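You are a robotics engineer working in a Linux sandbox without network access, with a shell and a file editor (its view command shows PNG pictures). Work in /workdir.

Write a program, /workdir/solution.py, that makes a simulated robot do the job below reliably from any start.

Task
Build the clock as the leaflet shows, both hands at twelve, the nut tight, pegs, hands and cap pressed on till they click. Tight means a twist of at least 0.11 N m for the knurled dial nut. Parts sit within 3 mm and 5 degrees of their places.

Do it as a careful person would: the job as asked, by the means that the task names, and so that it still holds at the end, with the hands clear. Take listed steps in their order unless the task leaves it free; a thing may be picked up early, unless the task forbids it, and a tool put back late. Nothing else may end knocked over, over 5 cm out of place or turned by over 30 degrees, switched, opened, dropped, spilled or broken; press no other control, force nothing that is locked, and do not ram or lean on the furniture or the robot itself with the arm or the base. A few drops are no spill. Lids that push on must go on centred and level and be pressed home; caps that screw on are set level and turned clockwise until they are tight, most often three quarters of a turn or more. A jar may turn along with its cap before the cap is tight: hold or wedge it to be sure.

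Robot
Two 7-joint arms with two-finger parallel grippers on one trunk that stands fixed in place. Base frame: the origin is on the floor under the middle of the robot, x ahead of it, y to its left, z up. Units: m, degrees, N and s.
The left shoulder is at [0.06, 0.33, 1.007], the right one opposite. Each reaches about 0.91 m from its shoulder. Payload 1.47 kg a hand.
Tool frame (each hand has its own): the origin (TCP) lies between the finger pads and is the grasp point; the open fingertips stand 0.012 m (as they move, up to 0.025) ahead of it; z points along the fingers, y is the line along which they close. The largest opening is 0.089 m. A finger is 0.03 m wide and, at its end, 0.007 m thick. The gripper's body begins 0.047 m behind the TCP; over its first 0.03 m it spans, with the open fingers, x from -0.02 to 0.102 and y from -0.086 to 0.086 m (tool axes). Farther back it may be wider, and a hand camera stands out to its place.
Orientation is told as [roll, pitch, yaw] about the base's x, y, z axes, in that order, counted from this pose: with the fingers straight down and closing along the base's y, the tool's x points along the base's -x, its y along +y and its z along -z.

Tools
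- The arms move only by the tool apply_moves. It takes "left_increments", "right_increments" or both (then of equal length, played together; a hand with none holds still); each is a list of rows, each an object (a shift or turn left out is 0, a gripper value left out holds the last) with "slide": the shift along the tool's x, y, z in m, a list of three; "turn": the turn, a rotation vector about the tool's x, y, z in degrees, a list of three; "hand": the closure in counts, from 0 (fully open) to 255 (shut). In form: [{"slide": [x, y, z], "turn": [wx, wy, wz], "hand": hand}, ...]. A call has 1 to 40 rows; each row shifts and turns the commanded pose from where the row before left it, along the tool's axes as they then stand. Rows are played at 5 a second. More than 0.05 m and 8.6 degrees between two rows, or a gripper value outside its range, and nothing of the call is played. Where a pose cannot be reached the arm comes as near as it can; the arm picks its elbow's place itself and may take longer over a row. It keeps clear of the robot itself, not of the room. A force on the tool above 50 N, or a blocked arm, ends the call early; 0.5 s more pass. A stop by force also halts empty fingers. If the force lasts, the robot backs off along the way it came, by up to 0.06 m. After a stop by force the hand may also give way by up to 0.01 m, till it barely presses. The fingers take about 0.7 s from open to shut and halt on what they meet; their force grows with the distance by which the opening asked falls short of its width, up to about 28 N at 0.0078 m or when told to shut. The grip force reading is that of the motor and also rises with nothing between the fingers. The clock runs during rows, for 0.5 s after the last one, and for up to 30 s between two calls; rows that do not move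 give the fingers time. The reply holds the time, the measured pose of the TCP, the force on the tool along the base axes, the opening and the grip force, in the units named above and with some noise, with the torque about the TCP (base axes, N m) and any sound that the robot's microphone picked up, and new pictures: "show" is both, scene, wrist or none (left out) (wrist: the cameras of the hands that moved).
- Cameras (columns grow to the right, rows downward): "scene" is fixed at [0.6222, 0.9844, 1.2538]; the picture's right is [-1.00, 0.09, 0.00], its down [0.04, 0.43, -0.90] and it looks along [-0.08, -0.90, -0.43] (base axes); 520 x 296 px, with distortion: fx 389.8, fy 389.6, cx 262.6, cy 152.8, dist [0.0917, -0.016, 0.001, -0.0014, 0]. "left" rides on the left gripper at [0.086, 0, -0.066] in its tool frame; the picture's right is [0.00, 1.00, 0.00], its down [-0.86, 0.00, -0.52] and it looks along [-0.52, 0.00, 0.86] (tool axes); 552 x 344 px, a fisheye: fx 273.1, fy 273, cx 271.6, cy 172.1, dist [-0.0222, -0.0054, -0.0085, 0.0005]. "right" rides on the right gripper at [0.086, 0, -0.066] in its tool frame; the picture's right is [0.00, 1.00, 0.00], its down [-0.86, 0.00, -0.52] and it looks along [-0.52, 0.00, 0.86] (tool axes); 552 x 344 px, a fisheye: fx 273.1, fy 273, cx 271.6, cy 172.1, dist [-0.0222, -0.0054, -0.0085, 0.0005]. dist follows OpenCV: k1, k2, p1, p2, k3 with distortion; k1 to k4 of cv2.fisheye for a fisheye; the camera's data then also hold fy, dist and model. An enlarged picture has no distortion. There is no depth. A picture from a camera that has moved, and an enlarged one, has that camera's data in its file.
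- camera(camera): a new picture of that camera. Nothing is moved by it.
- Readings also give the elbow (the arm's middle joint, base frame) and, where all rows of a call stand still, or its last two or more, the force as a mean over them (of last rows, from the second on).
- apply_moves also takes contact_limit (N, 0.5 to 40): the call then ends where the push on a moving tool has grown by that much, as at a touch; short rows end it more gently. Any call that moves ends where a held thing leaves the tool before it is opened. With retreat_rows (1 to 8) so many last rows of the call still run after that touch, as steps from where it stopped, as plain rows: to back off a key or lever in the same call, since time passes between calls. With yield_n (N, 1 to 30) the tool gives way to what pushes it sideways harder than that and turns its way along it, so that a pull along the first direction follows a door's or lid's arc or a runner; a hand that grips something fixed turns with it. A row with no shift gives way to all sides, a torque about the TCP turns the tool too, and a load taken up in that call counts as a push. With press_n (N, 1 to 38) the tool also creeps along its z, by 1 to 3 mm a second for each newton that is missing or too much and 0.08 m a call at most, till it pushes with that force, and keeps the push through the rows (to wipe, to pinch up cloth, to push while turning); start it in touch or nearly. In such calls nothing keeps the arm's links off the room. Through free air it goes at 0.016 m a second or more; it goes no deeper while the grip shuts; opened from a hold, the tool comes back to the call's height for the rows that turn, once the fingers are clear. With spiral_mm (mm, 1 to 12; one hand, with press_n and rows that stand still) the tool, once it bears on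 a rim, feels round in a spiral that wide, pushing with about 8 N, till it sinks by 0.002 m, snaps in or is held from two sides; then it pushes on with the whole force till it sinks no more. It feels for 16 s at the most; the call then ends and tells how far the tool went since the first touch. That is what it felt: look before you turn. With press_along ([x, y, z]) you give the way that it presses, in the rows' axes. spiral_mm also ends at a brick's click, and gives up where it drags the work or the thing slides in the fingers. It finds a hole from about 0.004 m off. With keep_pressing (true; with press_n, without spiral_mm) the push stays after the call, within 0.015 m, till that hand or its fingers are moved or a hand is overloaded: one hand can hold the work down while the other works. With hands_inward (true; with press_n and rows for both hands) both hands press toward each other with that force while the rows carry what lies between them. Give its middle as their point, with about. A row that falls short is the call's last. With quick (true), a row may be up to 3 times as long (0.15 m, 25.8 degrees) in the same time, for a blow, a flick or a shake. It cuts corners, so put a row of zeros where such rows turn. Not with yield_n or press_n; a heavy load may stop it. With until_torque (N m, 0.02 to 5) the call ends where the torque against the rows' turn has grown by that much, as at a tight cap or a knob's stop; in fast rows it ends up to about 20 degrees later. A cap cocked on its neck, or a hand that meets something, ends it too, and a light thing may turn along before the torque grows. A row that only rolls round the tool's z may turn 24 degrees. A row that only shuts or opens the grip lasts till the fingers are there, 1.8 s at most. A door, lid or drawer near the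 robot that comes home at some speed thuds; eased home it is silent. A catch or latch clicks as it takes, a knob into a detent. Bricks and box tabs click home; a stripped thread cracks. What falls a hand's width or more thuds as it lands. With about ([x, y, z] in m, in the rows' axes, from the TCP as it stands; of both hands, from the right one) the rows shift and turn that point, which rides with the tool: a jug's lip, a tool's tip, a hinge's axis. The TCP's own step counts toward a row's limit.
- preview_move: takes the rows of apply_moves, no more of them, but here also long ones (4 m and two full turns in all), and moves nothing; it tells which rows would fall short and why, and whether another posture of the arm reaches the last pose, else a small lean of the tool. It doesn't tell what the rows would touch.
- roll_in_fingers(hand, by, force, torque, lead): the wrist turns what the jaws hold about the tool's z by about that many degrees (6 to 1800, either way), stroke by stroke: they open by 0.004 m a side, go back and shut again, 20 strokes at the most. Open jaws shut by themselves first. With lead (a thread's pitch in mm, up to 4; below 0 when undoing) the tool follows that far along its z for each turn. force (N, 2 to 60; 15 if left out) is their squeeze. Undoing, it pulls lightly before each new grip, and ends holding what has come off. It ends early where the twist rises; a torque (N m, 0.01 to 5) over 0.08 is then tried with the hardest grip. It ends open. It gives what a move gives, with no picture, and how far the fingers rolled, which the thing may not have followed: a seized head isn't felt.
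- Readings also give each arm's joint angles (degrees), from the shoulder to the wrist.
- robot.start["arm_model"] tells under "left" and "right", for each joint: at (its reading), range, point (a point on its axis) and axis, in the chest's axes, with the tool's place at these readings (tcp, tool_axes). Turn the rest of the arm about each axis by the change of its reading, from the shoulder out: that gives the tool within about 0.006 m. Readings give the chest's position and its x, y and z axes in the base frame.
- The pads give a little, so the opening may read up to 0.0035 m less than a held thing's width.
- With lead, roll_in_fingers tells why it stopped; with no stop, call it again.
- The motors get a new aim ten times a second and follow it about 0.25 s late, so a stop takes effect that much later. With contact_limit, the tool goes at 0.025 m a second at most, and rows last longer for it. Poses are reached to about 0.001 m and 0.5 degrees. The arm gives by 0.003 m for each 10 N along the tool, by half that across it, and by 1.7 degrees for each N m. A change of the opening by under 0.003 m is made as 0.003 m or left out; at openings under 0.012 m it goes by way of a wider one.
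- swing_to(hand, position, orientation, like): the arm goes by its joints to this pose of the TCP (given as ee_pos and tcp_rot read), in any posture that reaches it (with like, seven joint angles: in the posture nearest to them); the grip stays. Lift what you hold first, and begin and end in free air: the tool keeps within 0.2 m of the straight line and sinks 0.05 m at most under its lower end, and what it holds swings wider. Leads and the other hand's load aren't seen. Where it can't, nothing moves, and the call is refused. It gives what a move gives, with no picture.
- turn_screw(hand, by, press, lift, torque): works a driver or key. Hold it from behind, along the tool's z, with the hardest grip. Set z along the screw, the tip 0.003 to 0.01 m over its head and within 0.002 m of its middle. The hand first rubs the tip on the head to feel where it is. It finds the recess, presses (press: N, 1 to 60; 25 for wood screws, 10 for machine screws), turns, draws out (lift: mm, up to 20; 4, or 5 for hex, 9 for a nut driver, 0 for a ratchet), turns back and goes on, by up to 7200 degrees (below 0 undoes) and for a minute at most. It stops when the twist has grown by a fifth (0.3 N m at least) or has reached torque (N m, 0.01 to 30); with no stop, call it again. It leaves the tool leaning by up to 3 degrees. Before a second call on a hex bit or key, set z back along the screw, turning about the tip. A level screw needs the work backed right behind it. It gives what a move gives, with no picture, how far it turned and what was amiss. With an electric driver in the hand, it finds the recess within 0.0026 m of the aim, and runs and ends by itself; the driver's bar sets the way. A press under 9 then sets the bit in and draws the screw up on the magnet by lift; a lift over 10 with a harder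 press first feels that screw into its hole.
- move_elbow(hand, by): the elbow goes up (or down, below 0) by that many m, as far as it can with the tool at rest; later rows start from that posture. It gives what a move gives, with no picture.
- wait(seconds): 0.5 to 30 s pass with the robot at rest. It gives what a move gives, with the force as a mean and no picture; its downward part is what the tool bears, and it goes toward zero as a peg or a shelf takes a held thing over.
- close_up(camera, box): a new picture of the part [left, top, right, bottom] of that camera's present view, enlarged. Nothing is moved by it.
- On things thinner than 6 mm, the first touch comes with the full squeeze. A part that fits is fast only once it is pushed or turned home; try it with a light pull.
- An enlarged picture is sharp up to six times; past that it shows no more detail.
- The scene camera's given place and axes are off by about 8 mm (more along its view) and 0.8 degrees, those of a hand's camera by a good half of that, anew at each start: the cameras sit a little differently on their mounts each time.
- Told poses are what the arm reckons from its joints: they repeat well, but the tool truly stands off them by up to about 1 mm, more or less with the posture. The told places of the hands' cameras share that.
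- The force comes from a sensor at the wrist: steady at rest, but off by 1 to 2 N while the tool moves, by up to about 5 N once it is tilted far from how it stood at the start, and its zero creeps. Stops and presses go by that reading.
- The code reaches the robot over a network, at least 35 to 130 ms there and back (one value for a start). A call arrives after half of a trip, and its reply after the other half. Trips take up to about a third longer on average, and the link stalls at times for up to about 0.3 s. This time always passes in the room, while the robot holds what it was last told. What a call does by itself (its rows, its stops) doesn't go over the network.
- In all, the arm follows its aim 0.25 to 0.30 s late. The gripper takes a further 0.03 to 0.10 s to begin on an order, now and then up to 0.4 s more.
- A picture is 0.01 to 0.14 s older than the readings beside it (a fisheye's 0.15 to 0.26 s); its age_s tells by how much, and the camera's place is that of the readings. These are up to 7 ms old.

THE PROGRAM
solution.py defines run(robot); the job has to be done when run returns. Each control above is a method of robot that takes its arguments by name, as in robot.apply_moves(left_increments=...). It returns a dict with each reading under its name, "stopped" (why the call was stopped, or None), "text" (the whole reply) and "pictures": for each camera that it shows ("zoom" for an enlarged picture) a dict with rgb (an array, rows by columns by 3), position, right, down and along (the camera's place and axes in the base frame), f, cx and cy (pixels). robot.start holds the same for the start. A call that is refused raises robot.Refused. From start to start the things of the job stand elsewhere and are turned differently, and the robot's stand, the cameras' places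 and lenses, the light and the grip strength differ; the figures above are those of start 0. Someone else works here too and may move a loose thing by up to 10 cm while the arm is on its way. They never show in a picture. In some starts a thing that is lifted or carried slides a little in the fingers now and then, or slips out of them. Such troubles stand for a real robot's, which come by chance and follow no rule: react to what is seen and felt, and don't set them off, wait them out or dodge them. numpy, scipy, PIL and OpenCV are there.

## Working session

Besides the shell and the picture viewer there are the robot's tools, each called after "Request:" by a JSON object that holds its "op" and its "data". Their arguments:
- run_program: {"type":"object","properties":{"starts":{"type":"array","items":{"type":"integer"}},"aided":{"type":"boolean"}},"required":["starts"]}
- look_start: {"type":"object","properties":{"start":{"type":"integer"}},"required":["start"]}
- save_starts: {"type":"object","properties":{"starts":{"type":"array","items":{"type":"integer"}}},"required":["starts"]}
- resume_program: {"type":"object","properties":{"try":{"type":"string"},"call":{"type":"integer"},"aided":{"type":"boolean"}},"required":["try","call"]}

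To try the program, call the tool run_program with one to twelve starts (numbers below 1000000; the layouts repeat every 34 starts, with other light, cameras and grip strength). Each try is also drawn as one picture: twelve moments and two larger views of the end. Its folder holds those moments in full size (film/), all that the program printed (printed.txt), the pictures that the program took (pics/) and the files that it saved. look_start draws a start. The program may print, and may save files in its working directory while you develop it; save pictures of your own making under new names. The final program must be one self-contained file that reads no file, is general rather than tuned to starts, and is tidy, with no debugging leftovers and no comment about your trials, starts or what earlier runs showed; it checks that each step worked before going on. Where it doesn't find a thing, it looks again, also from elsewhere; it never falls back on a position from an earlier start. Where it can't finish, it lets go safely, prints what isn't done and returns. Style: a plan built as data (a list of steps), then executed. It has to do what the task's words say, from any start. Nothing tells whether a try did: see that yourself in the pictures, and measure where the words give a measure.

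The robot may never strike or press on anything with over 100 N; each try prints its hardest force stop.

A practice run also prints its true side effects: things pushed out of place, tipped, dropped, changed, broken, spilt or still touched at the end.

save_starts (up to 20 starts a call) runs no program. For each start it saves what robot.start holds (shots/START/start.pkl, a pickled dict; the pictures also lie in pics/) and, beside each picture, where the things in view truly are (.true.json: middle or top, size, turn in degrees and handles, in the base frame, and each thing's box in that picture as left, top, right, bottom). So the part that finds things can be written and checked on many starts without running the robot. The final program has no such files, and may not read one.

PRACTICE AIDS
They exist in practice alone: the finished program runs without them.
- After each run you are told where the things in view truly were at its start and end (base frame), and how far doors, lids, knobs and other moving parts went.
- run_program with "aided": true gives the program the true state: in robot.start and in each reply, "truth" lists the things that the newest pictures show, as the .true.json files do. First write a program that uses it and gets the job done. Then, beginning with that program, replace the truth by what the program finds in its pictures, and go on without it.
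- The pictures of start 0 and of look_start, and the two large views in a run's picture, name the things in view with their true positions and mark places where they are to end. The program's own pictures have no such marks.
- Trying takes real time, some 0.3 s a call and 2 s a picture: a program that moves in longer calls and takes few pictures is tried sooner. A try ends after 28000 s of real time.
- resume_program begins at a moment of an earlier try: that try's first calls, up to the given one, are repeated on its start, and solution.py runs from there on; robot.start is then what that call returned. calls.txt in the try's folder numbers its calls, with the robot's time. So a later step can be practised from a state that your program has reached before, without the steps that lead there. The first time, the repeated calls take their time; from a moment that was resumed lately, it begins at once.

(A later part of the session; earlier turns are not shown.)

```bash
cd /workdir && cat src/e_bench.py
```

```text
# ---------------------------------------------------------------- the work place

# Offsets at which to feel for a hole, the nearest first, in units of their spacing.
FEELERS = [np.zeros(3)] + [ring * level(60 * (k + 0.5) / ring) for ring in (1, 2) for k in range(6 * ring)]


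class Bench:
    """What is known of the table and the clock, and the ways of handling things on them.

    Each arm keeps its own idea of the clock's pose, as the arms' errors differ; its origin is on the table.
    """

    def __init__(self, robot):
        self.left, self.right = self.arms = Arm(robot, "left"), Arm(robot, "right")
        self.left.clock = self.right.clock = Pose([0.68, 0.0, 0.74])
        self.mm, self.middle = MM, None
        self.face, self.pegs = CASE_TOP, {}
        self.landmark = None           # the part by which the shaft is told, and its height
        self.laid = {}                 # where a part was last put down or missed
        self.misses = []               # the tool's poses at grips that failed
        self.seen = {"left": [], "right": []}

    def other(self, arm):
        return self.right if arm is self.left else self.left

    def on_table(self, arm, point, height=0.0):
        return np.r_[point[:2], arm.clock.p[2] + height * self.mm]

    def on_clock(self, arm, height):
        return arm.clock + height * self.mm * UP

    def hole(self, arm, hour):
        return arm.clock(self.mm * (RING_RADIUS * level(-30 * hour) + DIAL_TOP * UP))

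    def tray(self, side):
        """The middle of the parts that were seen on one side."""
        return np.median(self.seen[side] or [self.middle + [-0.05, 0.3 if side == "left" else -0.3, 0]], axis=0)

    # -- getting about

    def travel(self, arm, goal, **options):
        """Up, across and down."""
        if apart(goal.p, arm.pose.p) > 0.02 or np.linalg.norm(arm.pose.turn_to(goal)) > 10:
            arm.swing(goal, arm.clock.p[2] + 0.095)
        return arm.move(goal, **{"rest": 3, "step": 0.025, **options})

    def park(self, arm):
        """Takes an arm out of the other's way; the dial waits over the place that it came from."""
        rest = Pose([0.46, np.copysign(0.48, arm.shoulder[1]), arm.shoulder[2]], lean(0, 25))
        if arm.grip and isinstance(arm.grip.part, Dial):
            arm.move(arm.grip.tool(arm.grip.source) + 0.06 * UP, step=0.025)
        elif np.linalg.norm(arm.pose.p - rest.p) > 0.02:
            self.travel(arm, rest, rest=1)

    def use(self, arm):
        """Makes room for an arm."""
        self.park(self.other(arm))
        return arm

    def arm_for(self, point):
        beside = point[1] - self.right.clock.p[1]
        if abs(beside) > 0.09:
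            return self.use(self.left if beside > 0 else self.right)
        return self.use(min(self.arms, key=lambda arm: apart(arm.shoulder, point)))

    def look_from(self, arm, point, distance, tilt=20.0, above=12.0, aside=0.0, turn=0.0):
        """Brings the camera over a point, leaning further where the reach asks for it."""
        for more in sorted(range(-30, 40, 3), key=abs):
            pose = arm.aim(point, distance, arm.bearing(point) + turn, tilt + more, above, aside)
            if arm.reaches(pose) and lowest(pose, hand_boxes(arm.opening)) > arm.clock.p[2] + 0.075:
                return self.travel(arm, pose)
        raise Trouble("a place cannot be looked at")

    # -- the clock

    def heading_by_hanger(self, view, ring, table):
        """The heading of twelve o'clock, where the red hanger is; None if that is not seen."""
        scores = [hanger_shown(view, Pose([*ring[:2], table], spin(UP, ring[4] + 30 * hour)), ring[3] / RING_RADIUS)
                  for hour in range(12)]
        return ring[4] + 30 * np.argmax(scores) if max(scores) > 0.25 else None

    def calibrate_arm(self, arm):
        """Seeks the case, and learns from it the camera's mount, the table's height and the kit's size."""
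        self.use(arm)
        for shift in [(0, 0), (0, -0.12), (0, 0.12), (-0.1, 0), (0.1, 0)]:
            spot = self.other(arm).clock.p + [*shift, 0.02]
            self.look_from(arm, spot, 0.33, 25, 5)
            view = arm.view(spot, 0.2)
            for ring in rings_among(dark_holes(Chart(view, Pose(spot), 0.22, 0.5 * MM), 2.7 * MM), 8):
                if self.heading_by_hanger(view, ring, ring[2] - CASE_TOP * MM) is None:
                    continue
                ring = calibrate(arm, ring)
                self.mm = 0.995 * ring[3] / RING_RADIUS
                table = ring[2] - CASE_TOP * self.mm + 1.2 * MM
                self.look_from(arm, ring[:3], 0.28)
                view = arm.view(ring[:3], 0.14)
                around = view.pixels(np.r_[ring[:2], table] + circle(88 * self.mm))
                grey = np.median([sample(view.rgb[..., c], around) for c in range(3)], axis=1)
                arm.grey = arm.grey * grey / grey.mean()
                heading = self.heading_by_hanger(view, ring, table)
                if heading is not None:
                    arm.clock = Pose([*ring[:2], table], spin(UP, heading))
                    self.middle = arm.clock.p
                    log('calibrated', arm.side, pstr(arm.clock), self.mm)
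                    return arm.jaws(0.03)
        raise Trouble("the case is not found")

    def see_clock(self, arm, view):
        """Finds the clock in a view by its holes and pegs; tells whether that worked."""
        face = self.on_clock(arm, self.face).p
        marks = [dark_holes(Chart(view, Pose(face), 0.22, 0.5 * MM), 2.75 * self.mm)]
        for colour in set(self.pegs.values()):
            heads = Chart(view, Pose(face + Peg.height / 2 * self.mm * UP), 0.22, 0.5 * MM)
            marks.append(blobs(heads, view.tint(colour), 4 * MM, 0.3, 0.01)[:16] - heads.plane.p + face)
        before = heading_of(arm.clock.R[:, 0])
        for ring in sorted(rings_among(np.vstack(marks), 7), key=lambda ring: apart(ring[:3], face)):
            heading = self.heading_by_hanger(view, ring, arm.clock.p[2])
            if heading is None and apart(ring[:3], face) < 0.01:
                heading = before + wrap(ring[4] - before, 30)
            if heading is not None and abs(ring[3] / self.mm / RING_RADIUS - 1) < 0.03:
                shift = self.on_table(arm, ring) - arm.clock.p
                log('clock', arm.side, mm3(shift), round(wrap(heading), 2))
                for each in self.arms:
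                    each.clock = Pose(each.clock.p + shift, spin(UP, heading))
                return True
        return False

    def sight_clock(self, arm):
        """Looks at the clock, and round about if it has been moved; returns the view."""
        self.use(arm)
        for shift in [(0, 0), (0, 0.08), (0, -0.08), (-0.08, 0), (0.06, 0)]:
            spot = self.on_clock(arm, self.face).p + [*shift, 0]
            self.look_from(arm, spot, 0.27)
            view = arm.view(spot, 0.16 if any(shift) else 0.125)
            show(view, [], 'clock')
            if self.see_clock(arm, view):
                return view
        raise Trouble("the clock is not found")

    def clock_points(self, arm):
        """Points on the clock as it stands, for the hand to keep clear of."""
        radius = DIAL_RADIUS if self.face == DIAL_TOP else 71.2
        rings = [circle(r, self.face - 1, int(2 * r)) for r in np.arange(radius, 48, -6)]
        posts = [block((0, 83, 90), (-3, 3), range(6, 32, 5)), block((0,), (0,), range(32, 60, 4))]
        pegs = [RING_RADIUS * level(-30 * hour) + circle(Peg.radius, DIAL_TOP + height, 12)
                for hour in self.pegs for height in (4, Peg.height)]
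        return arm.clock(self.mm * np.vstack(rings + posts + pegs))

    def find_shaft(self, arm):
        """The foot of the shaft, by a close look from where the arm is."""
        part, height = self.landmark
        view = arm.view(self.on_clock(arm, 45).p, 0.025)
        pose, quality = part.fit([view], self.on_clock(arm, height), (2, 2, 0, 0, 0, 2))
        log('shaft', mm3(pose.p - self.on_clock(arm, height).p), round(quality, 2))
        show(view, [part.solid(pose)], 'shaft')
        if quality < 0.4:
            raise Trouble("the shaft is not where it was")
        return self.on_table(arm, pose.p)

    # -- finding parts

    def is_built_in(self, arm, point):
        """Whether what is seen at a point is the hanger or something that is fitted already."""
        places = [arm.clock(np.array([97, 0, 0]) * self.mm), arm.clock.p]
        return any(apart(point, place) < 0.012 for place in places + [self.hole(arm, hour) for hour in self.pegs])

    def rests_at(self, arm, part, point):
        if self.face == DIAL_TOP and apart(point, arm.clock.p) < DIAL_RADIUS * self.mm:
            return (DIAL_TOP,)
        if apart(point, arm.clock.p) < 71.2 * self.mm:
            return CASE_TOP, POCKET_FLOOR
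        return part.rests

    def overview(self, spot):
        arm = self.arm_for(spot)
        self.look_from(arm, self.on_table(arm, spot), 0.31, 16, 15)
        return arm, arm.view(self.on_table(arm, spot), 0.15)

    def spot(self, arm, view, part, middle):
        """The poses in an overview at which the part seems to lie, each after its doubts, the best first."""
        rests = {*part.rests, *self.rests_at(arm, part, arm.clock.p)}
        found = []
        for pose, quality in part.sightings([view], self.on_table(arm, middle), 0.14, rests, 1,
                                            lambda pose, rest: rest in self.rests_at(arm, part, pose.p)):
            log('  spot', part.name, mm3(pose.p), round(quality, 2), round(part.likeness([view], pose), 1))
            plainness = part.likeness([view], pose) / part.plain
            if (quality > 0.45 or plainness > 0.8) and not self.is_built_in(arm, pose.p):
                faint = plainness < 0.65 or quality < 0.45
                failures = sum(apart(miss.p, pose.p) < 0.025 for miss in self.misses)
                found.append((faint + 0.5 * failures + 0.2 * (quality < 0.8) + 0.1 * (not is_upright(pose)), pose))
                if not faint and all(apart(pose.p, old) > 0.015 for old in self.seen[arm.side]):
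                    self.seen[arm.side].append(pose.p)
        return sorted(found, key=lambda entry: entry[0])

    def candidates(self, part):
        """Places to look for a part: where it was left, its side of the table, then all the rest."""
        first = self.laid.pop(part.name, None)
        if first is not None:
            yield first
        spots = self.middle + block((-0.11, 0.07), np.arange(-0.54, 0.55, 0.18), (0,))
        near = self.tray(part.side) if first is None else first
        spots = spots[np.argsort(apart(spots, near))]
        for middles in ([near, *spots[:4]], spots[4:], spots[:8] + [-0.05, 0.08, 0]):
            doubtful = []
            for middle in middles:
                try:
                    arm, view = self.overview(middle)
                except Trouble:
                    continue
                show(view, [], 'over')
                for doubts, pose in self.spot(arm, view, part, middle)[:3]:
                    if doubts < 1:
                        yield pose.p
                    elif all(apart(pose.p, other) > 0.01 for other in doubtful):
                        doubtful.append(pose.p)
            yield from doubtful[:5]

    def inspect(self, arm, part, spot):
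        """Looks at a place from three sides; returns the part's pose there and the things round it, or None."""
        rests, views = self.rests_at(arm, part, spot), []
        middle = self.on_table(arm, spot, rests[0] + 6)
        for tilt, aside in ((38, 30), (38, -30), (16, 0)):
            self.look_from(arm, middle, 0.22, tilt, 15, aside)
            views.append(arm.view(middle, 0.045 + part.extent))
        for pose, quality in part.sightings(views, self.on_table(arm, spot), 0.025, rests, 3)[:1]:
            log('inspect', part.name, pstr(pose), 'tilt %.0f' % angle_between(pose.R[:, 2], UP), round(quality, 2), round(part.likeness(views, pose), 1))
            show(views[-1], [part.solid(pose)], 'inspect')
            afloat = part.height < 2 and np.abs((pose.p[2] - arm.clock.p[2]) / self.mm - rests).min() > 2.5
            if quality > 0.5 and part.convinces(views, pose) and not (afloat or self.is_built_in(arm, pose.p)):
                things = [self.clock_points(arm), pose(part.spared * self.mm)]
                if rests == part.rests:
                    things.append(surroundings(views, part, pose, arm.clock.p[2]))
                return pose, np.vstack(things)
        return None

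    def find(self, part):
        for spot in self.candidates(part):
            arm = self.arm_for(spot)
            found = self.inspect(arm, part, spot) if apart(spot, arm.shoulder) < 0.88 else None
            if found:
                return (arm, *found)
        raise Trouble(f"no {part.name} is found")

    # -- handling parts

    def check_hold(self, arm):
        if not arm.holds():
            raise Trouble(f"the {arm.grip.part.name} is not in the fingers")

    def pick(self, arm, grip):
        part, pose = grip.part, grip.source
        self.laid[part.name] = pose.p
        self.travel(arm, grip.tool(pose) + 0.035 * UP, opening=grip.opening)
        view = arm.view(pose.p, part.extent)
        closer, quality = part.fit_at_rest([view], pose)
        log('close', mm3(closer.p - pose.p), round(quality, 2), 'w %.1f' % (grip.width * 1000), 'cost %.2f' % grip.cost, pstr(grip.held))
        show(view, [part.solid(closer)], 'close')
        if quality < 0.3 or apart(closer.p, pose.p) > 3.5 * MM:
            raise Trouble(f"the {part.name} has moved")
        tool = grip.tool(closer if quality > 0.55 else pose)
        self.misses.append(tool)
        arm.settle(tool + 0.018 * UP, 0.4 * MM, 3)
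        if arm.lower(tool, 3, 3 * MM) > (3.5 if part.height < 2 else 2.0) * MM:
            raise Trouble(f"something is in the way of the {part.name}")
        arm.jaws(0.915 * grip.width if part.soft else 0, rest=1 + 3 * part.soft)
        log('picked', mm3(arm.pose.p - tool.p), 'w %.1f' % (arm.opening * 1000), arm.force, arm.squeeze)
        grip.held.p += arm.pose.local(tool.p) * [1, 0, 1]
        arm.grip = grip
        self.check_hold(arm)
        arm.move(arm.pose + 0.018 * UP, step=5 * MM, rest=0)
        self.check_hold(arm)
        self.misses.pop()

    def look_in_hand(self, arm, spread):
        """Corrects the held part's pose in the fingers by a picture."""
        self.check_hold(arm)
        part, held = arm.grip.part, arm.grip.held
        view = arm.hand_view(held.p, part.extent)
        seen, quality = part.fit([view], held, spread)
        log('in hand', mm3(seen.p - held.p), np.round(held.turn_to(seen), 1), round(quality, 2))
        show(view, [part.solid(seen)], 'hand')
        if quality > 0.5:
            arm.grip.held = seen
        return quality

    def free_room(self, arm):
        """A chart of the place where this arm's parts have lain, and the distance to the nearest thing in it."""
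        middle = self.on_table(arm, self.tray(arm.side), TRAY_FLOOR)
        self.look_from(self.use(arm), middle, 0.3, 16, 15)
        view = arm.view(middle, 0.15)
        chart = Chart(view, Pose(middle + 4 * MM * UP), 0.15, MM)
        points = chart.points(np.stack(np.meshgrid(*[np.arange(len(chart.rgb))] * 2), axis=-1))
        taken = binary_opening(chart.drawn(view.colourful()) > 0.5, np.ones((2, 2)))
        free = ~taken & view.unhidden(points) & (apart(points, arm.clock.p) > 0.115)
        return chart, distance_transform_edt(free) * chart.pitch

    def lay_down(self, arm, chart, room, tip=0.0):
        """Puts what the arm holds on the roomiest place, tipped by so many degrees."""
        grip, part, options = arm.grip, arm.grip.part, []
        tool = grip.tool(grip.source)
        tilt = np.degrees(np.arctan2(tool.R[2, 0], -tool.R[2, 2])) + tip
        shifts = MM * block(range(-40, 81, 4), range(-80, 81, 4), (0,))
        places = self.on_table(arm, chart.plane.p, TRAY_FLOOR) + shifts
        for turn in range(-90, 91, 10):
            pose = Pose(R=lean(arm.bearing(chart.plane.p) + turn, tilt) @ grip.held.R)
            pose = pose + -np.vstack(part.solid(pose))[:, 2].min() * UP
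            lying = isinstance(part, Peg) and abs(pose.R[2, 2]) < 0.7
            prints = np.vstack([footprint(each, pose) for each in [grip] + (stem_grips(part, pose)[:1] if lying else [])])
            gaps = sample(room, chart.cells(places[:, None] + prints)).min(axis=1)
            askew = angle_between(pose.R[:, 0], arm.clock.R[:, 0]) / 10 if part.keyed else abs(turn) / 60
            worths = np.minimum(gaps / MM, 10) - 25 * np.linalg.norm(shifts, axis=1) - askew
            options += [(worths[best], pose + places[best]) for best in np.argsort(-worths)[:200:4]]
        for worth, pose in sorted(options, key=lambda option: -option[0]):
            if arm.reaches(grip.tool(pose) + [0.008, 0, -0.008]) and apart(pose.p, arm.shoulder) < 0.7:
                self.travel(arm, grip.tool(pose) + 0.03 * UP, rest=1)
                self.check_hold(arm)
                arm.lower(grip.tool(pose) + -0.009 * UP, step=2.5 * MM)
                log('laid', mm3(pose.p), 'worth %.1f' % worth, mm3(arm.pose.p - grip.tool(pose).p))
                self.laid[part.name] = pose.p
                return self.release(arm)
        raise Trouble(f"there is no free place for the {part.name}")

    def release(self, arm, room=7 * MM):
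        arm.grip = None
        arm.jaws(min(arm.opening + room, WIDEST))
        arm.rise(0.045)

    def choose(self, arm, grips, things, least):
        """The best of the grips; those that have failed once count less, and after that not at all."""
        for grip in grips:
            tool = grip.tool(grip.source)
            grip.cost += sum(apart(miss.p, tool.p) < 6 * MM and np.linalg.norm(miss.turn_to(tool)) < 8
                             for miss in self.misses) ** 4
        return best_grip(arm, [grip for grip in grips if grip.cost < 16], things, least)

    def relocate(self, arm, part, pose, things):
        """Carries a part to a free place, and tips it there if it lies on a wrong face."""
        grips = lambda: loose_grips(part, pose, arm.bearing(pose.p))
        tipping = self.choose(arm, [grip for grip in grips() if grip.tips and part.must_tip(pose)], things, 0)
        grip = tipping or self.choose(arm, grips(), things, -3 * MM)
        if grip is None:
            self.misses.append(pose)
            raise Trouble(f"the {part.name} cannot be gripped")
        log('relocate', 'tips' if tipping else '', 'gap %.1f' % (1000 * clearance(grip, things)))
        room = self.free_room(arm)
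        self.pick(arm, grip)
        self.lay_down(arm, *room, 60 if tipping else 0)

    def take(self, part, ready_grips):
        """Picks a part up by one of the grips that ready_grips(arm, pose) lists; returns the arm."""
        for arm in self.arms:
            if arm.grip and arm.grip.ready:
                return self.use(arm)
            if arm.grip:
                self.lay_down(arm, *self.free_room(arm))
        for _ in range(5):
            arm, pose, things = self.find(part)
            grip = self.choose(arm, ready_grips(arm, pose), things, 0.9 * MM)
            if grip:
                grip.ready = True
                self.pick(arm, grip)
                return arm
            self.relocate(arm, part, pose, things)
        raise Trouble(f"the {part.name} does not come to lie so that it can be taken")

    def hand_over(self, giver, tilt):
        """The other hand takes, by its head and leaning so much, the peg that the giver holds by its stem."""
        taker, peg = self.other(giver), giver.grip.part
        sign, width = np.sign(taker.shoulder[1]), peg.width * self.mm
        offer = spin([0, 1, 0], -30) @ lean(90 * sign, 45 + tilt / 2)

        def taking(pose):
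            axes = Pose(pose.p, axes_about(pose.R[:, 2], -offer[:, 2]))
            return Grip(peg, axes, axes @ pinch(2 * MM * UP, 0, tilt, width), width, 11 * MM)

        over_tray = self.on_table(giver, self.tray(giver.side), 100)
        for place in np.linspace([0.6, *over_tray[1:]], [0.56, 0.0, over_tray[2]], 12):
            tool = Pose(place - offer @ giver.grip.held.p, offer)
            grip = taking(tool @ giver.grip.held)
            if giver.reaches(tool) and taker.can_take(grip.tool(grip.source), bend=58):
                break
        self.travel(giver, tool + -0.05 * offer[:, 2])
        if self.look_in_hand(giver, (0.3, 2, 2, 3, 2, 0)) < 0.3:
            giver.grip.ready = False
            raise Trouble(f"the {peg.name} sits badly in the fingers")
        grip = taking(tool @ giver.grip.held + (taker.clock.p - giver.clock.p))
        axis = grip.source.R[:, 2]
        self.travel(taker, grip.tool(grip.source) + (0.05 * axis + [0, 0.05 * sign, 0]), opening=grip.opening, rest=1)
        giver.move(tool, step=0.02)
        pose = giver.pose @ giver.grip.held + (taker.clock.p - giver.clock.p)
        taker.move(taking(pose).tool(taking(pose).source) + 0.018 * axis, step=0.015, rest=3)
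        view = taker.view(pose.p, 0.025)
        seen, quality = peg.fit([view], pose, (2, 2, 0.5, 1, 1, 0))
        log('meet', mm3(pose.p), mm3(pose.local(seen.p)), round(quality, 2), 'tilt', tilt, giver.joints, taker.joints)
        show(view, [peg.solid(seen)], 'meet')
        grip = taking(seen if quality > 0.5 else pose)
        taker.move(grip.tool(grip.source), step=4 * MM, contact_limit=4)
        self.check_hold(giver)
        taker.jaws(0)
        log('taken', mm3(taker.pose.p - grip.tool(grip.source).p), 'w %.1f' % (taker.opening * 1000), taker.force)
        grip.held.p += taker.pose.local(grip.tool(grip.source).p) * [1, 0, 1]
        taker.grip, grip.ready, grip.source = grip, True, Pose()
        self.check_hold(taker)
        giver.jaws(0.014)
        giver.grip = None
        giver.move(giver.pose + -0.02 * axis, giver.pose + -(0.02 * axis + 0.08 * offer[:, 2]), step=0.015)
        return self.use(taker)

    def feel_in(self, arm, goal, start, through, spacing):
        """Lowers a held part from start toward the goal, trying round about until it gets under through."""
        for offset in FEELERS:
            target = goal + spacing * offset
            arm.settle(target + start * UP, 0.3 * MM, 4)
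            height = arm.lower(target)
            if height > through and apart(arm.pose.p, target.p) > 0.6 * MM:
                height = arm.lower(Pose([*arm.pose.p[:2], goal.p[2]], goal.R), 3.5)
            log('feel', mm3(spacing * offset), mm3(arm.pose.p - target.p), 'through %.1f' % (through * 1000))
            if height < through:
                return height
            self.check_hold(arm)
            start = height + 2 * MM
        arm.grip.ready = False
        raise Trouble(f"the {arm.grip.part.name} does not go into place")

    def push_home(self, arm, top, opening, travel):
        """Presses on a part with the fingertips until it clicks; top is where its top's middle is when home."""
        for tilt in range(10, 60, 3):
            goal = pinch(top, arm.bearing(top), tilt, opening, back=0.5 * MM)
            if arm.reaches(goal + -0.025 * UP):
                break
        self.travel(arm, goal + (travel + 0.02) * UP, opening=opening)
        arm.settle(goal + (travel + 2 * MM) * UP, 0.4 * MM, 3)
        height = arm.lower(goal + -3 * MM * UP) - 3 * MM
        log('fingertips', 'tilt', tilt, 'height %.1f' % (height * 1000))
        height -= arm.press(38, height + 3 * MM, goal.local(top))
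        arm.rise(0.04)
        return height

    def recover(self):
        """After a trouble: notes what the hands no longer hold, and lifts them clear."""
        for arm in self.arms:
            arm.shift(np.zeros(3))
            if arm.grip and not arm.holds():
                self.laid[arm.grip.part.name], arm.grip = arm.pose.p, None
            if not arm.grip and arm.squeeze > 5:
                arm.jaws(min(arm.opening + 7 * MM, WIDEST))
        if apart(self.left.pose.p, self.right.pose.p) < 0.15:
            for arm in self.arms:
                arm.shift(-0.06 * arm.pose.R[:, 2], step=0.015)
        for arm in self.arms:
            arm.rise(max(0.0, arm.clock.p[2] + 0.095 - lowest(arm.pose, finger_boxes(arm.opening))))
```

```bash
cd /workdir && cat src/f_steps.py
```

```text
# ---------------------------------------------------------------- the steps

class Step:
    """One step of the leaflet: a part is put in its place, seen to sit there, and made fast."""

    kind, seat = None, 0.0         # the kind of part, and the height of its underside in the clock
    lows, tilts = (1.2, 3.0, 4.5), (32, 42, 22, 52)

    def __init__(self, bench):
        self.bench, self.arm = bench, bench.right
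        self.part = self.kind and self.kind(bench.mm)

    def attempt(self, again):
        if not (again and self.part and self.sits()):
            self.place()
            if not self.sits():
                raise Trouble("the part does not sit in its place")
        self.fasten()

    def place(self):
        raise NotImplementedError

    def fasten(self):
        pass

    def give_up(self):
        """Puts down what is still held."""
        for arm in self.bench.arms:
            if arm.grip:
                self.bench.lay_down(arm, *self.bench.free_room(arm))

    def home(self, arm):
        """The part's pose in the finished clock."""
        return self.bench.on_clock(arm, self.seat)

    def goal(self, arm, grip, home):
        return grip.tool(home) if self.part.keyed else grip.upright(home.p, arm.bearing(home.p))

    def can_place(self, arm, grip):
        goal = self.goal(arm, grip, self.home(arm))
        return arm.reaches(goal + [0.004, 0, -0.01]) and arm.reaches(goal + [0.004, 0, 0.07])

    def grips(self, arm, pose):
        """The grips with which this arm can take the part from its pose into the clock."""
        if not is_upright(pose):
            return []
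        heading = heading_of(pose.R[:, 0]) if self.part.keyed else arm.bearing(pose.p)
        return [grip for grip in upright_grips(self.part, pose, heading, self.lows, self.tilts)
                if self.can_place(arm, grip)]

    def take(self):
        self.arm = self.bench.take(self.part, self.grips)
        return self.arm

    def measure(self):
        """Looks at the clock; returns the part's pose against its home, or None if it is not about there."""
        view, home = self.bench.sight_clock(self.arm), self.home(self.arm)
        view = self.arm.view(home.p, self.part.extent + 0.01)
        pose, quality = self.part.fit([view], home, (1, 1, 3, 0, 0, 4))
        log('sits', pstr(home.inverse() @ pose), round(quality, 2), round(self.part.likeness([view], pose), 1))
        show(view, [self.part.solid(pose)], 'sits')
        return home.inverse() @ pose if quality > 0.4 else None

    def sits(self):
        off = self.measure()
        return off is not None and np.linalg.norm(off.p[:2]) < 2.5 * MM


class FindCase(Step):
    """The case stays where it stands; it serves to calibrate the cameras."""

    def place(self):
        for arm in (self.bench.left, self.bench.right):
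            self.bench.calibrate_arm(arm)

    def sits(self):
        return np.linalg.norm(self.bench.left.clock.p - self.bench.right.clock.p) < 4 * MM


class SurveyPegs(Step):
    """A look over the pegs tells where their tray is, and the shades of their paints in this light."""

    def place(self):
        bench, self.shades = self.bench, {"orange": [], "teal": []}
        for shift in [(-0.06, -0.28), (-0.06, -0.36), (-0.06, -0.18), (0.03, -0.3)]:
            spot = bench.middle + [*shift, 0]
            arm, view = bench.overview(spot)
            show(view, [], 'over')
            for colour, shades in self.shades.items():
                peg = Peg(bench.mm, colour)
                poses = sorted((pose for _, pose in bench.spot(arm, view, peg, spot)),
                               key=lambda pose: -peg.likeness([view], pose))
                shades += [view.shade_at(pose(circle(3, peg.height / 2) * bench.mm)) for pose in poses[:3]]
            if self.sits():
                for arm in bench.arms:
                    arm.shades.update({colour: tuple(np.median(shades, axis=0))
                                       for colour, shades in self.shades.items()})
                log('shades', {colour: np.round(shades, 2).tolist() for colour, shades in self.shades.items()})
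                return

    def sits(self):
        return min(len(shades) for shades in self.shades.values()) >= 5


class ClearRoundCase(Step):
    """Small parts that lie where the dial will overhang are moved to a free place."""

    def strays(self):
        bench = self.bench
        arm, view = bench.overview(bench.right.clock.p + [0, -0.1, 0])
        return [(part, pose.p) for part in (Peg(bench.mm, "teal"), Peg(bench.mm, "orange"), Cap(bench.mm))
                for doubts, pose in bench.spot(arm, view, part, bench.right.clock.p + [0, -0.1, 0])
                if doubts < 1 and 72 < apart(pose.p, arm.clock.p) / bench.mm < DIAL_RADIUS + 24]

    def place(self):
        bench, self.moved = self.bench, self.strays()
        for part, spot in self.moved:
            found = bench.inspect(bench.right, part, spot)
            if found:
                bench.relocate(bench.right, part, *found)

    def sits(self):
        return not (self.moved and self.strays())


class FitMovement(Step):
    kind, seat = Movement, POCKET_FLOOR

    def grips(self, arm, pose):
        width = self.part.width * self.part.mm
        grips = [Grip(self.part, pose, pinch(pose.p + 7.5 * MM * UP, heading_of(pose.R[:, 0]), tilt, width, 7.5 * MM),
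                      width, 12 * MM, tilt / 100) for tilt in (28, 34, 40)]
        return [grip for grip in grips if self.can_place(arm, grip)]

    def place(self):
        bench, arm = self.bench, self.take()
        bench.travel(arm, arm.grip.tool(self.home(arm)) + 0.06 * UP)
        if not bench.see_clock(arm, arm.view(bench.on_clock(arm, CASE_TOP).p, 0.11)):
            raise Trouble("the case is not where it was")
        bench.look_in_hand(arm, (2, 2, 0.3, 0.3, 1, 1))
        goal = arm.grip.tool(self.home(arm))
        bench.travel(arm, goal + 0.035 * UP, rest=0)
        if arm.lower(goal + 0.015 * UP, 4, 4 * MM) > 2 * MM:
            raise Trouble("the case is not where it was")
        bench.feel_in(arm, goal + -2 * MM * UP, 0.016, 4.5 * MM, 1.2 * MM)
        bench.release(arm)
        bench.landmark = self.part, self.seat


class Threaded(Step):
    """A part that goes over the shaft."""

    rest, slack = 0.0, 0.0         # how far above its seat it is let down to, and how much higher it may stick

    def over_shaft(self):
        """Brings the part over the shaft's tip; returns the tool's pose with the part at home."""
        bench, arm = self.bench, self.take()
        above = (SHAFT_TIP + 8 - self.seat) * bench.mm * UP
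        goal = self.goal(arm, arm.grip, self.home(arm))
        bench.travel(arm, goal + (above + 0.03 * np.cross(goal.R[:, 1], UP) + 0.011 * self.part.keyed * goal.R[:, 1]))
        home = self.home(arm) + (bench.find_shaft(arm) - arm.clock.p)
        self.look_in_hand(arm)
        goal = self.goal(arm, arm.grip, home)
        arm.move(goal + above, step=0.015)
        return goal

    def look_in_hand(self, arm):
        self.bench.look_in_hand(arm, (2, 2, 0.3, 0.5, 2, 3))

    def thread(self):
        goal, mm = self.over_shaft(), self.bench.mm
        start = (SHAFT_TIP + 2.5 - self.seat - self.rest) * mm
        return self.bench.feel_in(self.arm, goal + self.rest * mm * UP, start, self.slack * mm, 0.8 * MM)

    def place(self):
        self.thread()
        self.bench.release(self.arm, 9 * MM)


class FitRubberWasher(Threaded):
    kind, seat, rest, slack = RubberWasher, MOVEMENT_TOP, 5.0, 13.0
    lows, tilts = (-2.5,), (45, 52)

    def look_in_hand(self, arm):
        pass

    def place(self):
        """Rubber clings to the thread, so the fingers, astride the shaft, then slide it down."""
        super().place()
        bench, opening = self.bench, 13.5 * MM
        arm = self.arm = bench.arm_for(self.arm.clock.p)
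        top = bench.on_clock(arm, self.seat + self.part.height).p
        for tilt in range(0, 40, 2):
            goal = pinch(top, arm.bearing(top), tilt, opening, back=(15 if tilt == 0 else 6) * MM)
            if arm.reaches(goal + -3 * MM * UP):
                break
        bench.travel(arm, goal + 0.05 * UP, opening=opening)
        arm.settle(goal + 0.042 * UP, 0.5 * MM, 3)
        arm.lower(goal + -1.5 * MM * UP, 4, 2.5 * MM)
        log('ram', tilt, mm3(arm.pose.p - goal.p))
        arm.rise(0.06)


class FitDial(Step):
    """The left hand takes the dial by its near rim; the right hand's camera guides it over the shaft."""

    kind, seat = Dial, CASE_TOP

    def find(self):
        bench, part = self.bench, self.part
        for shift in [(0.04, 0.32), (0.04, 0.42), (0.04, 0.22), (-0.06, 0.32), (0.12, 0.32), (0, 0.1)]:
            spot = bench.middle + [*shift, 0]
            for _ in range(3):
                arm, view = bench.overview(spot)
                show(view, [], 'dial')
                poses = part.guesses(view, bench.on_table(arm, spot, part.rests[0]), 0.2)
                if not poses:
                    break
                if apart(poses[0].p, spot) < 0.03:
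                    return part.fit_holes(view, poses[0])
                spot = poses[0].p
        raise Trouble("the dial is not found")

    def at_rim(self, rim, heading, lever, lifted, pitch, opening, gap=0.0):
        """The tool's pose, pitched down, with its lower finger under the rim; the dial is lifted about a pivot."""
        R, way = lean(heading, 90 - pitch) @ spin(UP, -90), level(heading)
        edge = rim + lever * (way - spin(np.cross(UP, way), lifted) @ way)
        across = spin(np.cross(UP, way), pitch) @ UP
        return Pose(edge + (opening / 2 - gap) * across + (0.016 - tip_reach(opening)) * R[:, 2], R)

    def lift(self, arm):
        bench, thickness, pose = self.bench, self.part.thickness * self.bench.mm, self.find()
        log('dial', pstr(pose), (pose.p[2] - arm.clock.p[2]) / bench.mm)
        pose = Pose(bench.on_table(arm, pose.p, self.part.rests[0]), spin(UP, heading_of(pose.R[:, 0])))
        heading = heading_of(pose.R[:, 0])
        rim, lever = pose.p - DIAL_RADIUS * bench.mm * level(heading), (DIAL_RADIUS + 35) * bench.mm
        first = self.at_rim(rim, heading, lever, 0, 35, 0.026, 0.004)
        before = first + -0.03 * level(heading)
        bench.travel(bench.use(arm), before + 0.03 * UP, opening=0.026)
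        if arm.move(before, first, step=4 * MM, contact_limit=4)["stopped"]:
            arm.shift(-0.03 * level(heading), step=0.01)
            raise Trouble("something is in the way of the dial")
        angles = [(16 * share, 35 - 19 * share) for share in np.linspace(0, 1, 13)]
        openings = [0.004 + (0.016 * np.sin(np.radians(pitch - lifted)) + thickness) / np.cos(np.radians(pitch - lifted))
                    for lifted, pitch in angles]
        rows = arm.rows([self.at_rim(rim, heading, lever, *angle, opening)
                         for angle, opening in zip(angles, openings)], 0.05, 8)
        for row, opening in list(zip(rows, openings))[::4]:
            row["hand"] = arm.counts(opening)
        arm.play(rows)
        arm.move(self.at_rim(rim, heading, lever, 16, 16, thickness), opening=0, rest=4)
        log('dial grip', 'w %.1f' % (arm.opening * 1000), arm.force, arm.joints)
        pivot = rim + lever * level(heading)
        arm.grip = Grip(self.part, pose.turned(np.cross(UP, level(heading)), 16, pivot), arm.pose, thickness, 0)
        arm.shift(0.06 * UP, step=8 * MM)
        bench.check_hold(arm)

    def watch(self, arm, eye):
        """Corrects the dial's pose in the fingers by the other hand's camera."""
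        view = eye.view(self.bench.on_clock(eye, 40).p, 0.125)
        seen = self.part.fit_holes(view, arm.pose @ arm.grip.held)
        log('watch', pstr((arm.pose @ arm.grip.held).inverse() @ seen))
        show(view, [self.part.solid(seen)], 'watch')
        arm.grip.held = arm.pose.inverse() @ seen

    def place(self):
        bench, arm, eye = self.bench, self.bench.left, self.bench.right
        if not arm.grip:
            self.lift(arm)
        bench.sight_clock(eye)
        middle = bench.on_clock(eye, 35).p
        bench.look_from(eye, middle, 0.28, 45, 8, turn=75 - eye.bearing(middle))
        eye.jaws(0)
        if not bench.see_clock(eye, eye.view(middle, 0.125)):
            raise Trouble("the case is not where it was")
        goal = lambda height: arm.grip.tool(bench.on_clock(eye, height) @ Pose(R=spin([0, 1, 0], 10)))
        arm.move(goal(95), goal(70), step=0.025, rest=3)
        log('dial over', arm.joints)
        for _ in range(2):
            self.watch(arm, eye)
            arm.settle(goal(62), 0.3 * MM, 5)
        bench.feel_in(arm, goal(48), 14 * bench.mm, 2 * MM, 1.5 * MM)
        self.watch(arm, eye)
        bench.feel_in(arm, goal(35.5), 12.5 * bench.mm, 2 * MM, 0.7 * MM)
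        view = eye.view(middle, 0.125)
        log('hanger %.2f' % hanger_shown(view, eye.clock, bench.mm))
        show(view, [], 'hanger')
        if hanger_shown(view, eye.clock, bench.mm) < 0.15:
            raise Trouble("the case is not where it was")
        bench.face, bench.landmark = DIAL_TOP, (Sleeve(bench.mm), 0.0)
        self.ease_down(arm, 10, 160 * bench.mm)

    def ease_down(self, arm, slope, lever):
        """The fingers open and sink from under the rim of the sloping dial, whose far side bears already."""
        heading = heading_of(arm.pose.R[:, 2])
        rim = arm.pose.p - self.at_rim(np.zeros(3), heading, lever, slope, slope, arm.grip.width).p
        arm.grip = None
        for lifted, pitch, opening in ((9.5, 12, 0.010), (7, 22, 0.022), (3, 30, 0.036), (-1, 35, 0.044)):
            arm.move(self.at_rim(rim, heading, lever, lifted, pitch, opening), opening=opening, step=3 * MM, sweep=2)
        back = arm.pose + -0.04 * level(heading)
        arm.move(back, back + 0.1 * UP, step=0.01)

    def sits(self):
        bench, eye = self.bench, self.bench.right
        if bench.face != DIAL_TOP:
            return False
        view = bench.sight_clock(eye)
        off = self.home(eye).inverse() @ self.part.fit_holes(view, self.home(eye))
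        log('sits', pstr(off))
        return np.linalg.norm(off.p) < 3 * MM and np.linalg.norm(Pose().turn_to(off)) < 2

    def give_up(self):
        arm = self.bench.left
        if arm.grip:
            self.bench.park(arm)
            arm.lower(arm.grip.tool(arm.grip.source), 3, 3 * MM)
            self.ease_down(arm, 16, (DIAL_RADIUS + 35) * self.bench.mm)


class Pressed(Step):
    """A part that is pushed home till it clicks: in the grip first, and then with the fingertips."""

    travel, astride, clicked = 0.0, 0.0, False

    def press_in_grip(self, height):
        arm, arm.clicked = self.arm, False
        point, arm.grip = arm.grip.held.p, None
        arm.press(26, height + 2 * MM, point)
        self.bench.release(arm)
        self.clicked = arm.clicked

    def fasten(self):
        if not self.clicked:
            arm = self.arm = self.bench.arm_for(self.home(self.arm).p)
            arm.clicked, top = False, self.home(arm).p + self.part.height * self.bench.mm * UP
            height = self.bench.push_home(arm, top, self.astride, self.travel * self.bench.mm)
            self.clicked = arm.clicked or -3 * MM < height < -1.0 * MM
            if not (self.clicked and self.sits()):
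                raise Trouble(f"the {self.part.name} has not clicked")


class FitPeg(Pressed):
    lows, tilts, travel = (2.0,), (25, 35, 45, 55), Peg.stem

    def __init__(self, bench, colour, hour):
        super().__init__(bench)
        self.part, self.hour = Peg(bench.mm, colour), hour

    def home(self, arm):
        return Pose(self.bench.hole(arm, self.hour))

    def tilt_for(self, arm):
        """The least lean with which an arm reaches the hole; None if it does not."""
        home, width = self.home(arm), self.part.width * self.part.mm
        return next((tilt for tilt in range(30, 61, 5) if self.can_place(
            arm, Grip(self.part, home, pinch(home.p, arm.bearing(home.p), tilt, width), width, 0))), None)

    def grips(self, arm, pose):
        if abs(pose.R[2, 2]) < 0.15 and self.tilt_for(self.bench.other(arm)):
            return stem_grips(self.part, pose)
        return super().grips(arm, pose)

    def place(self):
        bench, arm, stem = self.bench, self.take(), Peg.stem * self.bench.mm
        if arm.grip.width < Peg.radius * bench.mm:
            arm = self.arm = bench.hand_over(arm, self.tilt_for(bench.other(arm)))
        hole = self.home(arm).p
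        bench.travel(arm, self.goal(arm, arm.grip, Pose(hole)) + (0.033 * UP - 0.02 * level(arm.bearing(hole))))
        view = arm.view(hole, 0.03)
        holes = dark_holes(Chart(view, Pose(hole), 0.01, 0.15 * MM), 2.9 * bench.mm)
        log('hole', mm3(holes - hole))
        show(view, [], 'hole')
        if not len(holes):
            raise Trouble(f"the hole at {self.hour} is not where it was")
        bench.look_in_hand(arm, (2, 2, 0.3, 0.5, 1, 0))
        goal = self.goal(arm, arm.grip, Pose(holes[0]))
        beside = goal + 5.5 * MM * unit((arm.clock.p - hole) * [1, 1, 0])
        arm.move(beside + (stem + 6 * MM) * UP, step=0.01)
        face = arm.lower(beside)
        log('face %.1f' % ((face - stem) * 1000))
        arm.rise(2 * MM)
        self.press_in_grip(bench.feel_in(arm, goal, face + 2 * MM, face - 1.2 * MM, 2 * MM))

    def fasten(self):
        super().fasten()
        self.bench.pegs[self.hour] = self.part.colour
        self.bench.laid.pop(self.part.name, None)


class FitBrassWasher(Threaded):
    kind, seat, rest, slack = BrassWasher, DIAL_TOP, 4.6, 2.5
    lows, tilts = (-3.0,), (35, 45, 52)


class FitNut(Threaded):
    kind, seat, rest, slack = Nut, 29.0, 1.0, 4.2
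    twist = 0.13                   # N m, to be read at least

    def at_nut(self, arm, turn, tilt):
        """The tool's pose with the TCP on the shaft and the fingertips beside the nut."""
        foot = self.bench.on_clock(arm, self.seat + 1.8).p
        pose = Pose(foot, lean(arm.bearing(foot) + turn, tilt))
        return pose + (foot[2] - lowest(pose, finger_boxes(self.part.width * self.part.mm))) * UP

    def turn(self, arm, angles, **options):
        """Turns clockwise about the shaft, pushing down so that the case stays put."""
        down = -arm.pose.R.T @ UP
        return arm.play([{"turn": (angle * down).tolist()} for angle in angles],
                        press_n=7, press_along=down.tolist(), **options)

    def try_twist(self, arm, idle):
        """Turns on in small steps until the pads slip; returns the twist that the nut took."""
        twists = []
        for _ in range(14):
            self.turn(arm, (2.5, 0, 0, 0), keep_pressing=True)
            twists.append(arm.moment[2] - idle)
            if len(twists) > 4 and not 0.06 < np.mean(twists[-3:]) < 0.19:
                break
        log('twists', np.round(twists, 2))
        return np.mean(twists[-min(6, len(twists) - 2):])

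    def fasten(self):
        bench = self.bench
        arm = self.arm = bench.arm_for(self.arm.clock.p)
        opening = self.part.width * bench.mm + 8 * MM
        bench.sight_clock(arm)
        tilt = next((tilt for tilt in range(6, 40, 2) if arm.reaches(self.at_nut(arm, 60, tilt) + [0.004, 0, -0.008])
                     and arm.reaches(self.at_nut(arm, -60, tilt) + [0.004, 0, -0.008])), 40)
        start, stiff = self.at_nut(arm, 60, tilt), False
        bench.travel(arm, start + 0.04 * UP, opening=opening)
        if arm.lower(start, 4, 4 * MM) > 2 * MM:
            raise Trouble("the nut is not where it was")
        for _ in range(26):
            arm.settle(start, 0.35 * MM, 3)
            idle = np.mean([arm.shift(np.zeros(3)) and arm.moment[2] for _ in range(6)]) if stiff else 0.0
            arm.jaws(0)
            if arm.opening < opening - 0.012:
                raise Trouble("the nut is not in the fingers")
            tight = stiff and self.try_twist(arm, idle) > self.twist
            stiff = not stiff and bool(self.turn(arm, [5] * 24, until_torque=0.11)["stopped"])
            log('stroke', tilt, stiff, tight, arm.moment, mm3(arm.pose.p - start.p))
            arm.shift(np.zeros(3))
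            arm.jaws(opening)
            if tight:
                return arm.rise(0.05)
            arm.move(start + MM * UP, rest=0)
        raise Trouble("the nut does not get tight")


class FitHand(Threaded, Pressed):
    astride = 7 * MM

    def place(self):
        self.press_in_grip(self.thread())

    def fasten(self):
        super().fasten()
        self.bench.landmark = self.part, self.seat


class FitHourHand(FitHand):
    kind, seat, slack, travel = HourHand, 38.0, 5.5, 7.0


class FitMinuteHand(FitHand):
    kind, seat, slack, travel = MinuteHand, 45.4, 9.0, 13.0


class FitCap(Threaded, Pressed):
    kind, seat, travel = Cap, 52.3, 7.0

    def place(self):
        goal, arm = self.over_shaft(), self.arm
        beside = goal + 4.2 * self.bench.mm * goal.R[:, 1]
        arm.settle(beside + 0.01 * UP, 0.4 * MM, 3)
        tip = arm.lower(beside)
        log('tip %.1f' % (tip * 1000))
        arm.rise(2 * MM)
        self.press_in_grip(self.bench.feel_in(arm, goal, tip + 2 * MM, tip - 1.2 * MM, 0.9 * MM))


# ---------------------------------------------------------------- the job

PLAN = [
    ("find the case", FindCase),
    ("look over the pegs", SurveyPegs),
    ("clear the table round the case", ClearRoundCase),
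    ("put the movement in the case", FitMovement),
    ("put the rubber washer on the shaft", FitRubberWasher),
    ("put the dial on", FitDial),
    *[(f"press an orange peg in at {hour}", FitPeg, "orange", hour) for hour in (12, 3, 6, 9)],
    *[(f"press a teal peg in at {hour}", FitPeg, "teal", hour) for hour in (1, 2, 4, 5, 7, 8, 10, 11)],
    ("put the brass washer on the shaft", FitBrassWasher),
    ("screw the nut tight", FitNut),
    ("press the hour hand on at twelve", FitHourHand),
    ("press the minute hand on at twelve", FitMinuteHand),
    ("press the cap on", FitCap),
]
TRIES = 8


def succeeds(robot, action, *details):
    try:
        action(*details)
        return True
    except (Trouble, robot.Refused) as trouble:
        log('TROUBLE', trouble)
        print("  trouble:", trouble)
        return False


def carry_out(robot, step):
    """Does a step, again if need be, or else lets go safely; tells whether it is done."""
    for count in range(TRIES):
        if succeeds(robot, step.attempt, count > 0):
            return True
        succeeds(robot, step.bench.recover)
    succeeds(robot, step.give_up)
    return False


def run(robot):
    bench, left_over = Bench(robot), []
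    for name, kind, *details in PLAN:
        if left_over or not carry_out(robot, kind(bench, *details)):
            left_over.append(name)
    for arm in bench.arms:
        succeeds(robot, bench.park, arm)
    print("Not done: " + "; ".join(left_over) if left_over else "The clock is built.")
```

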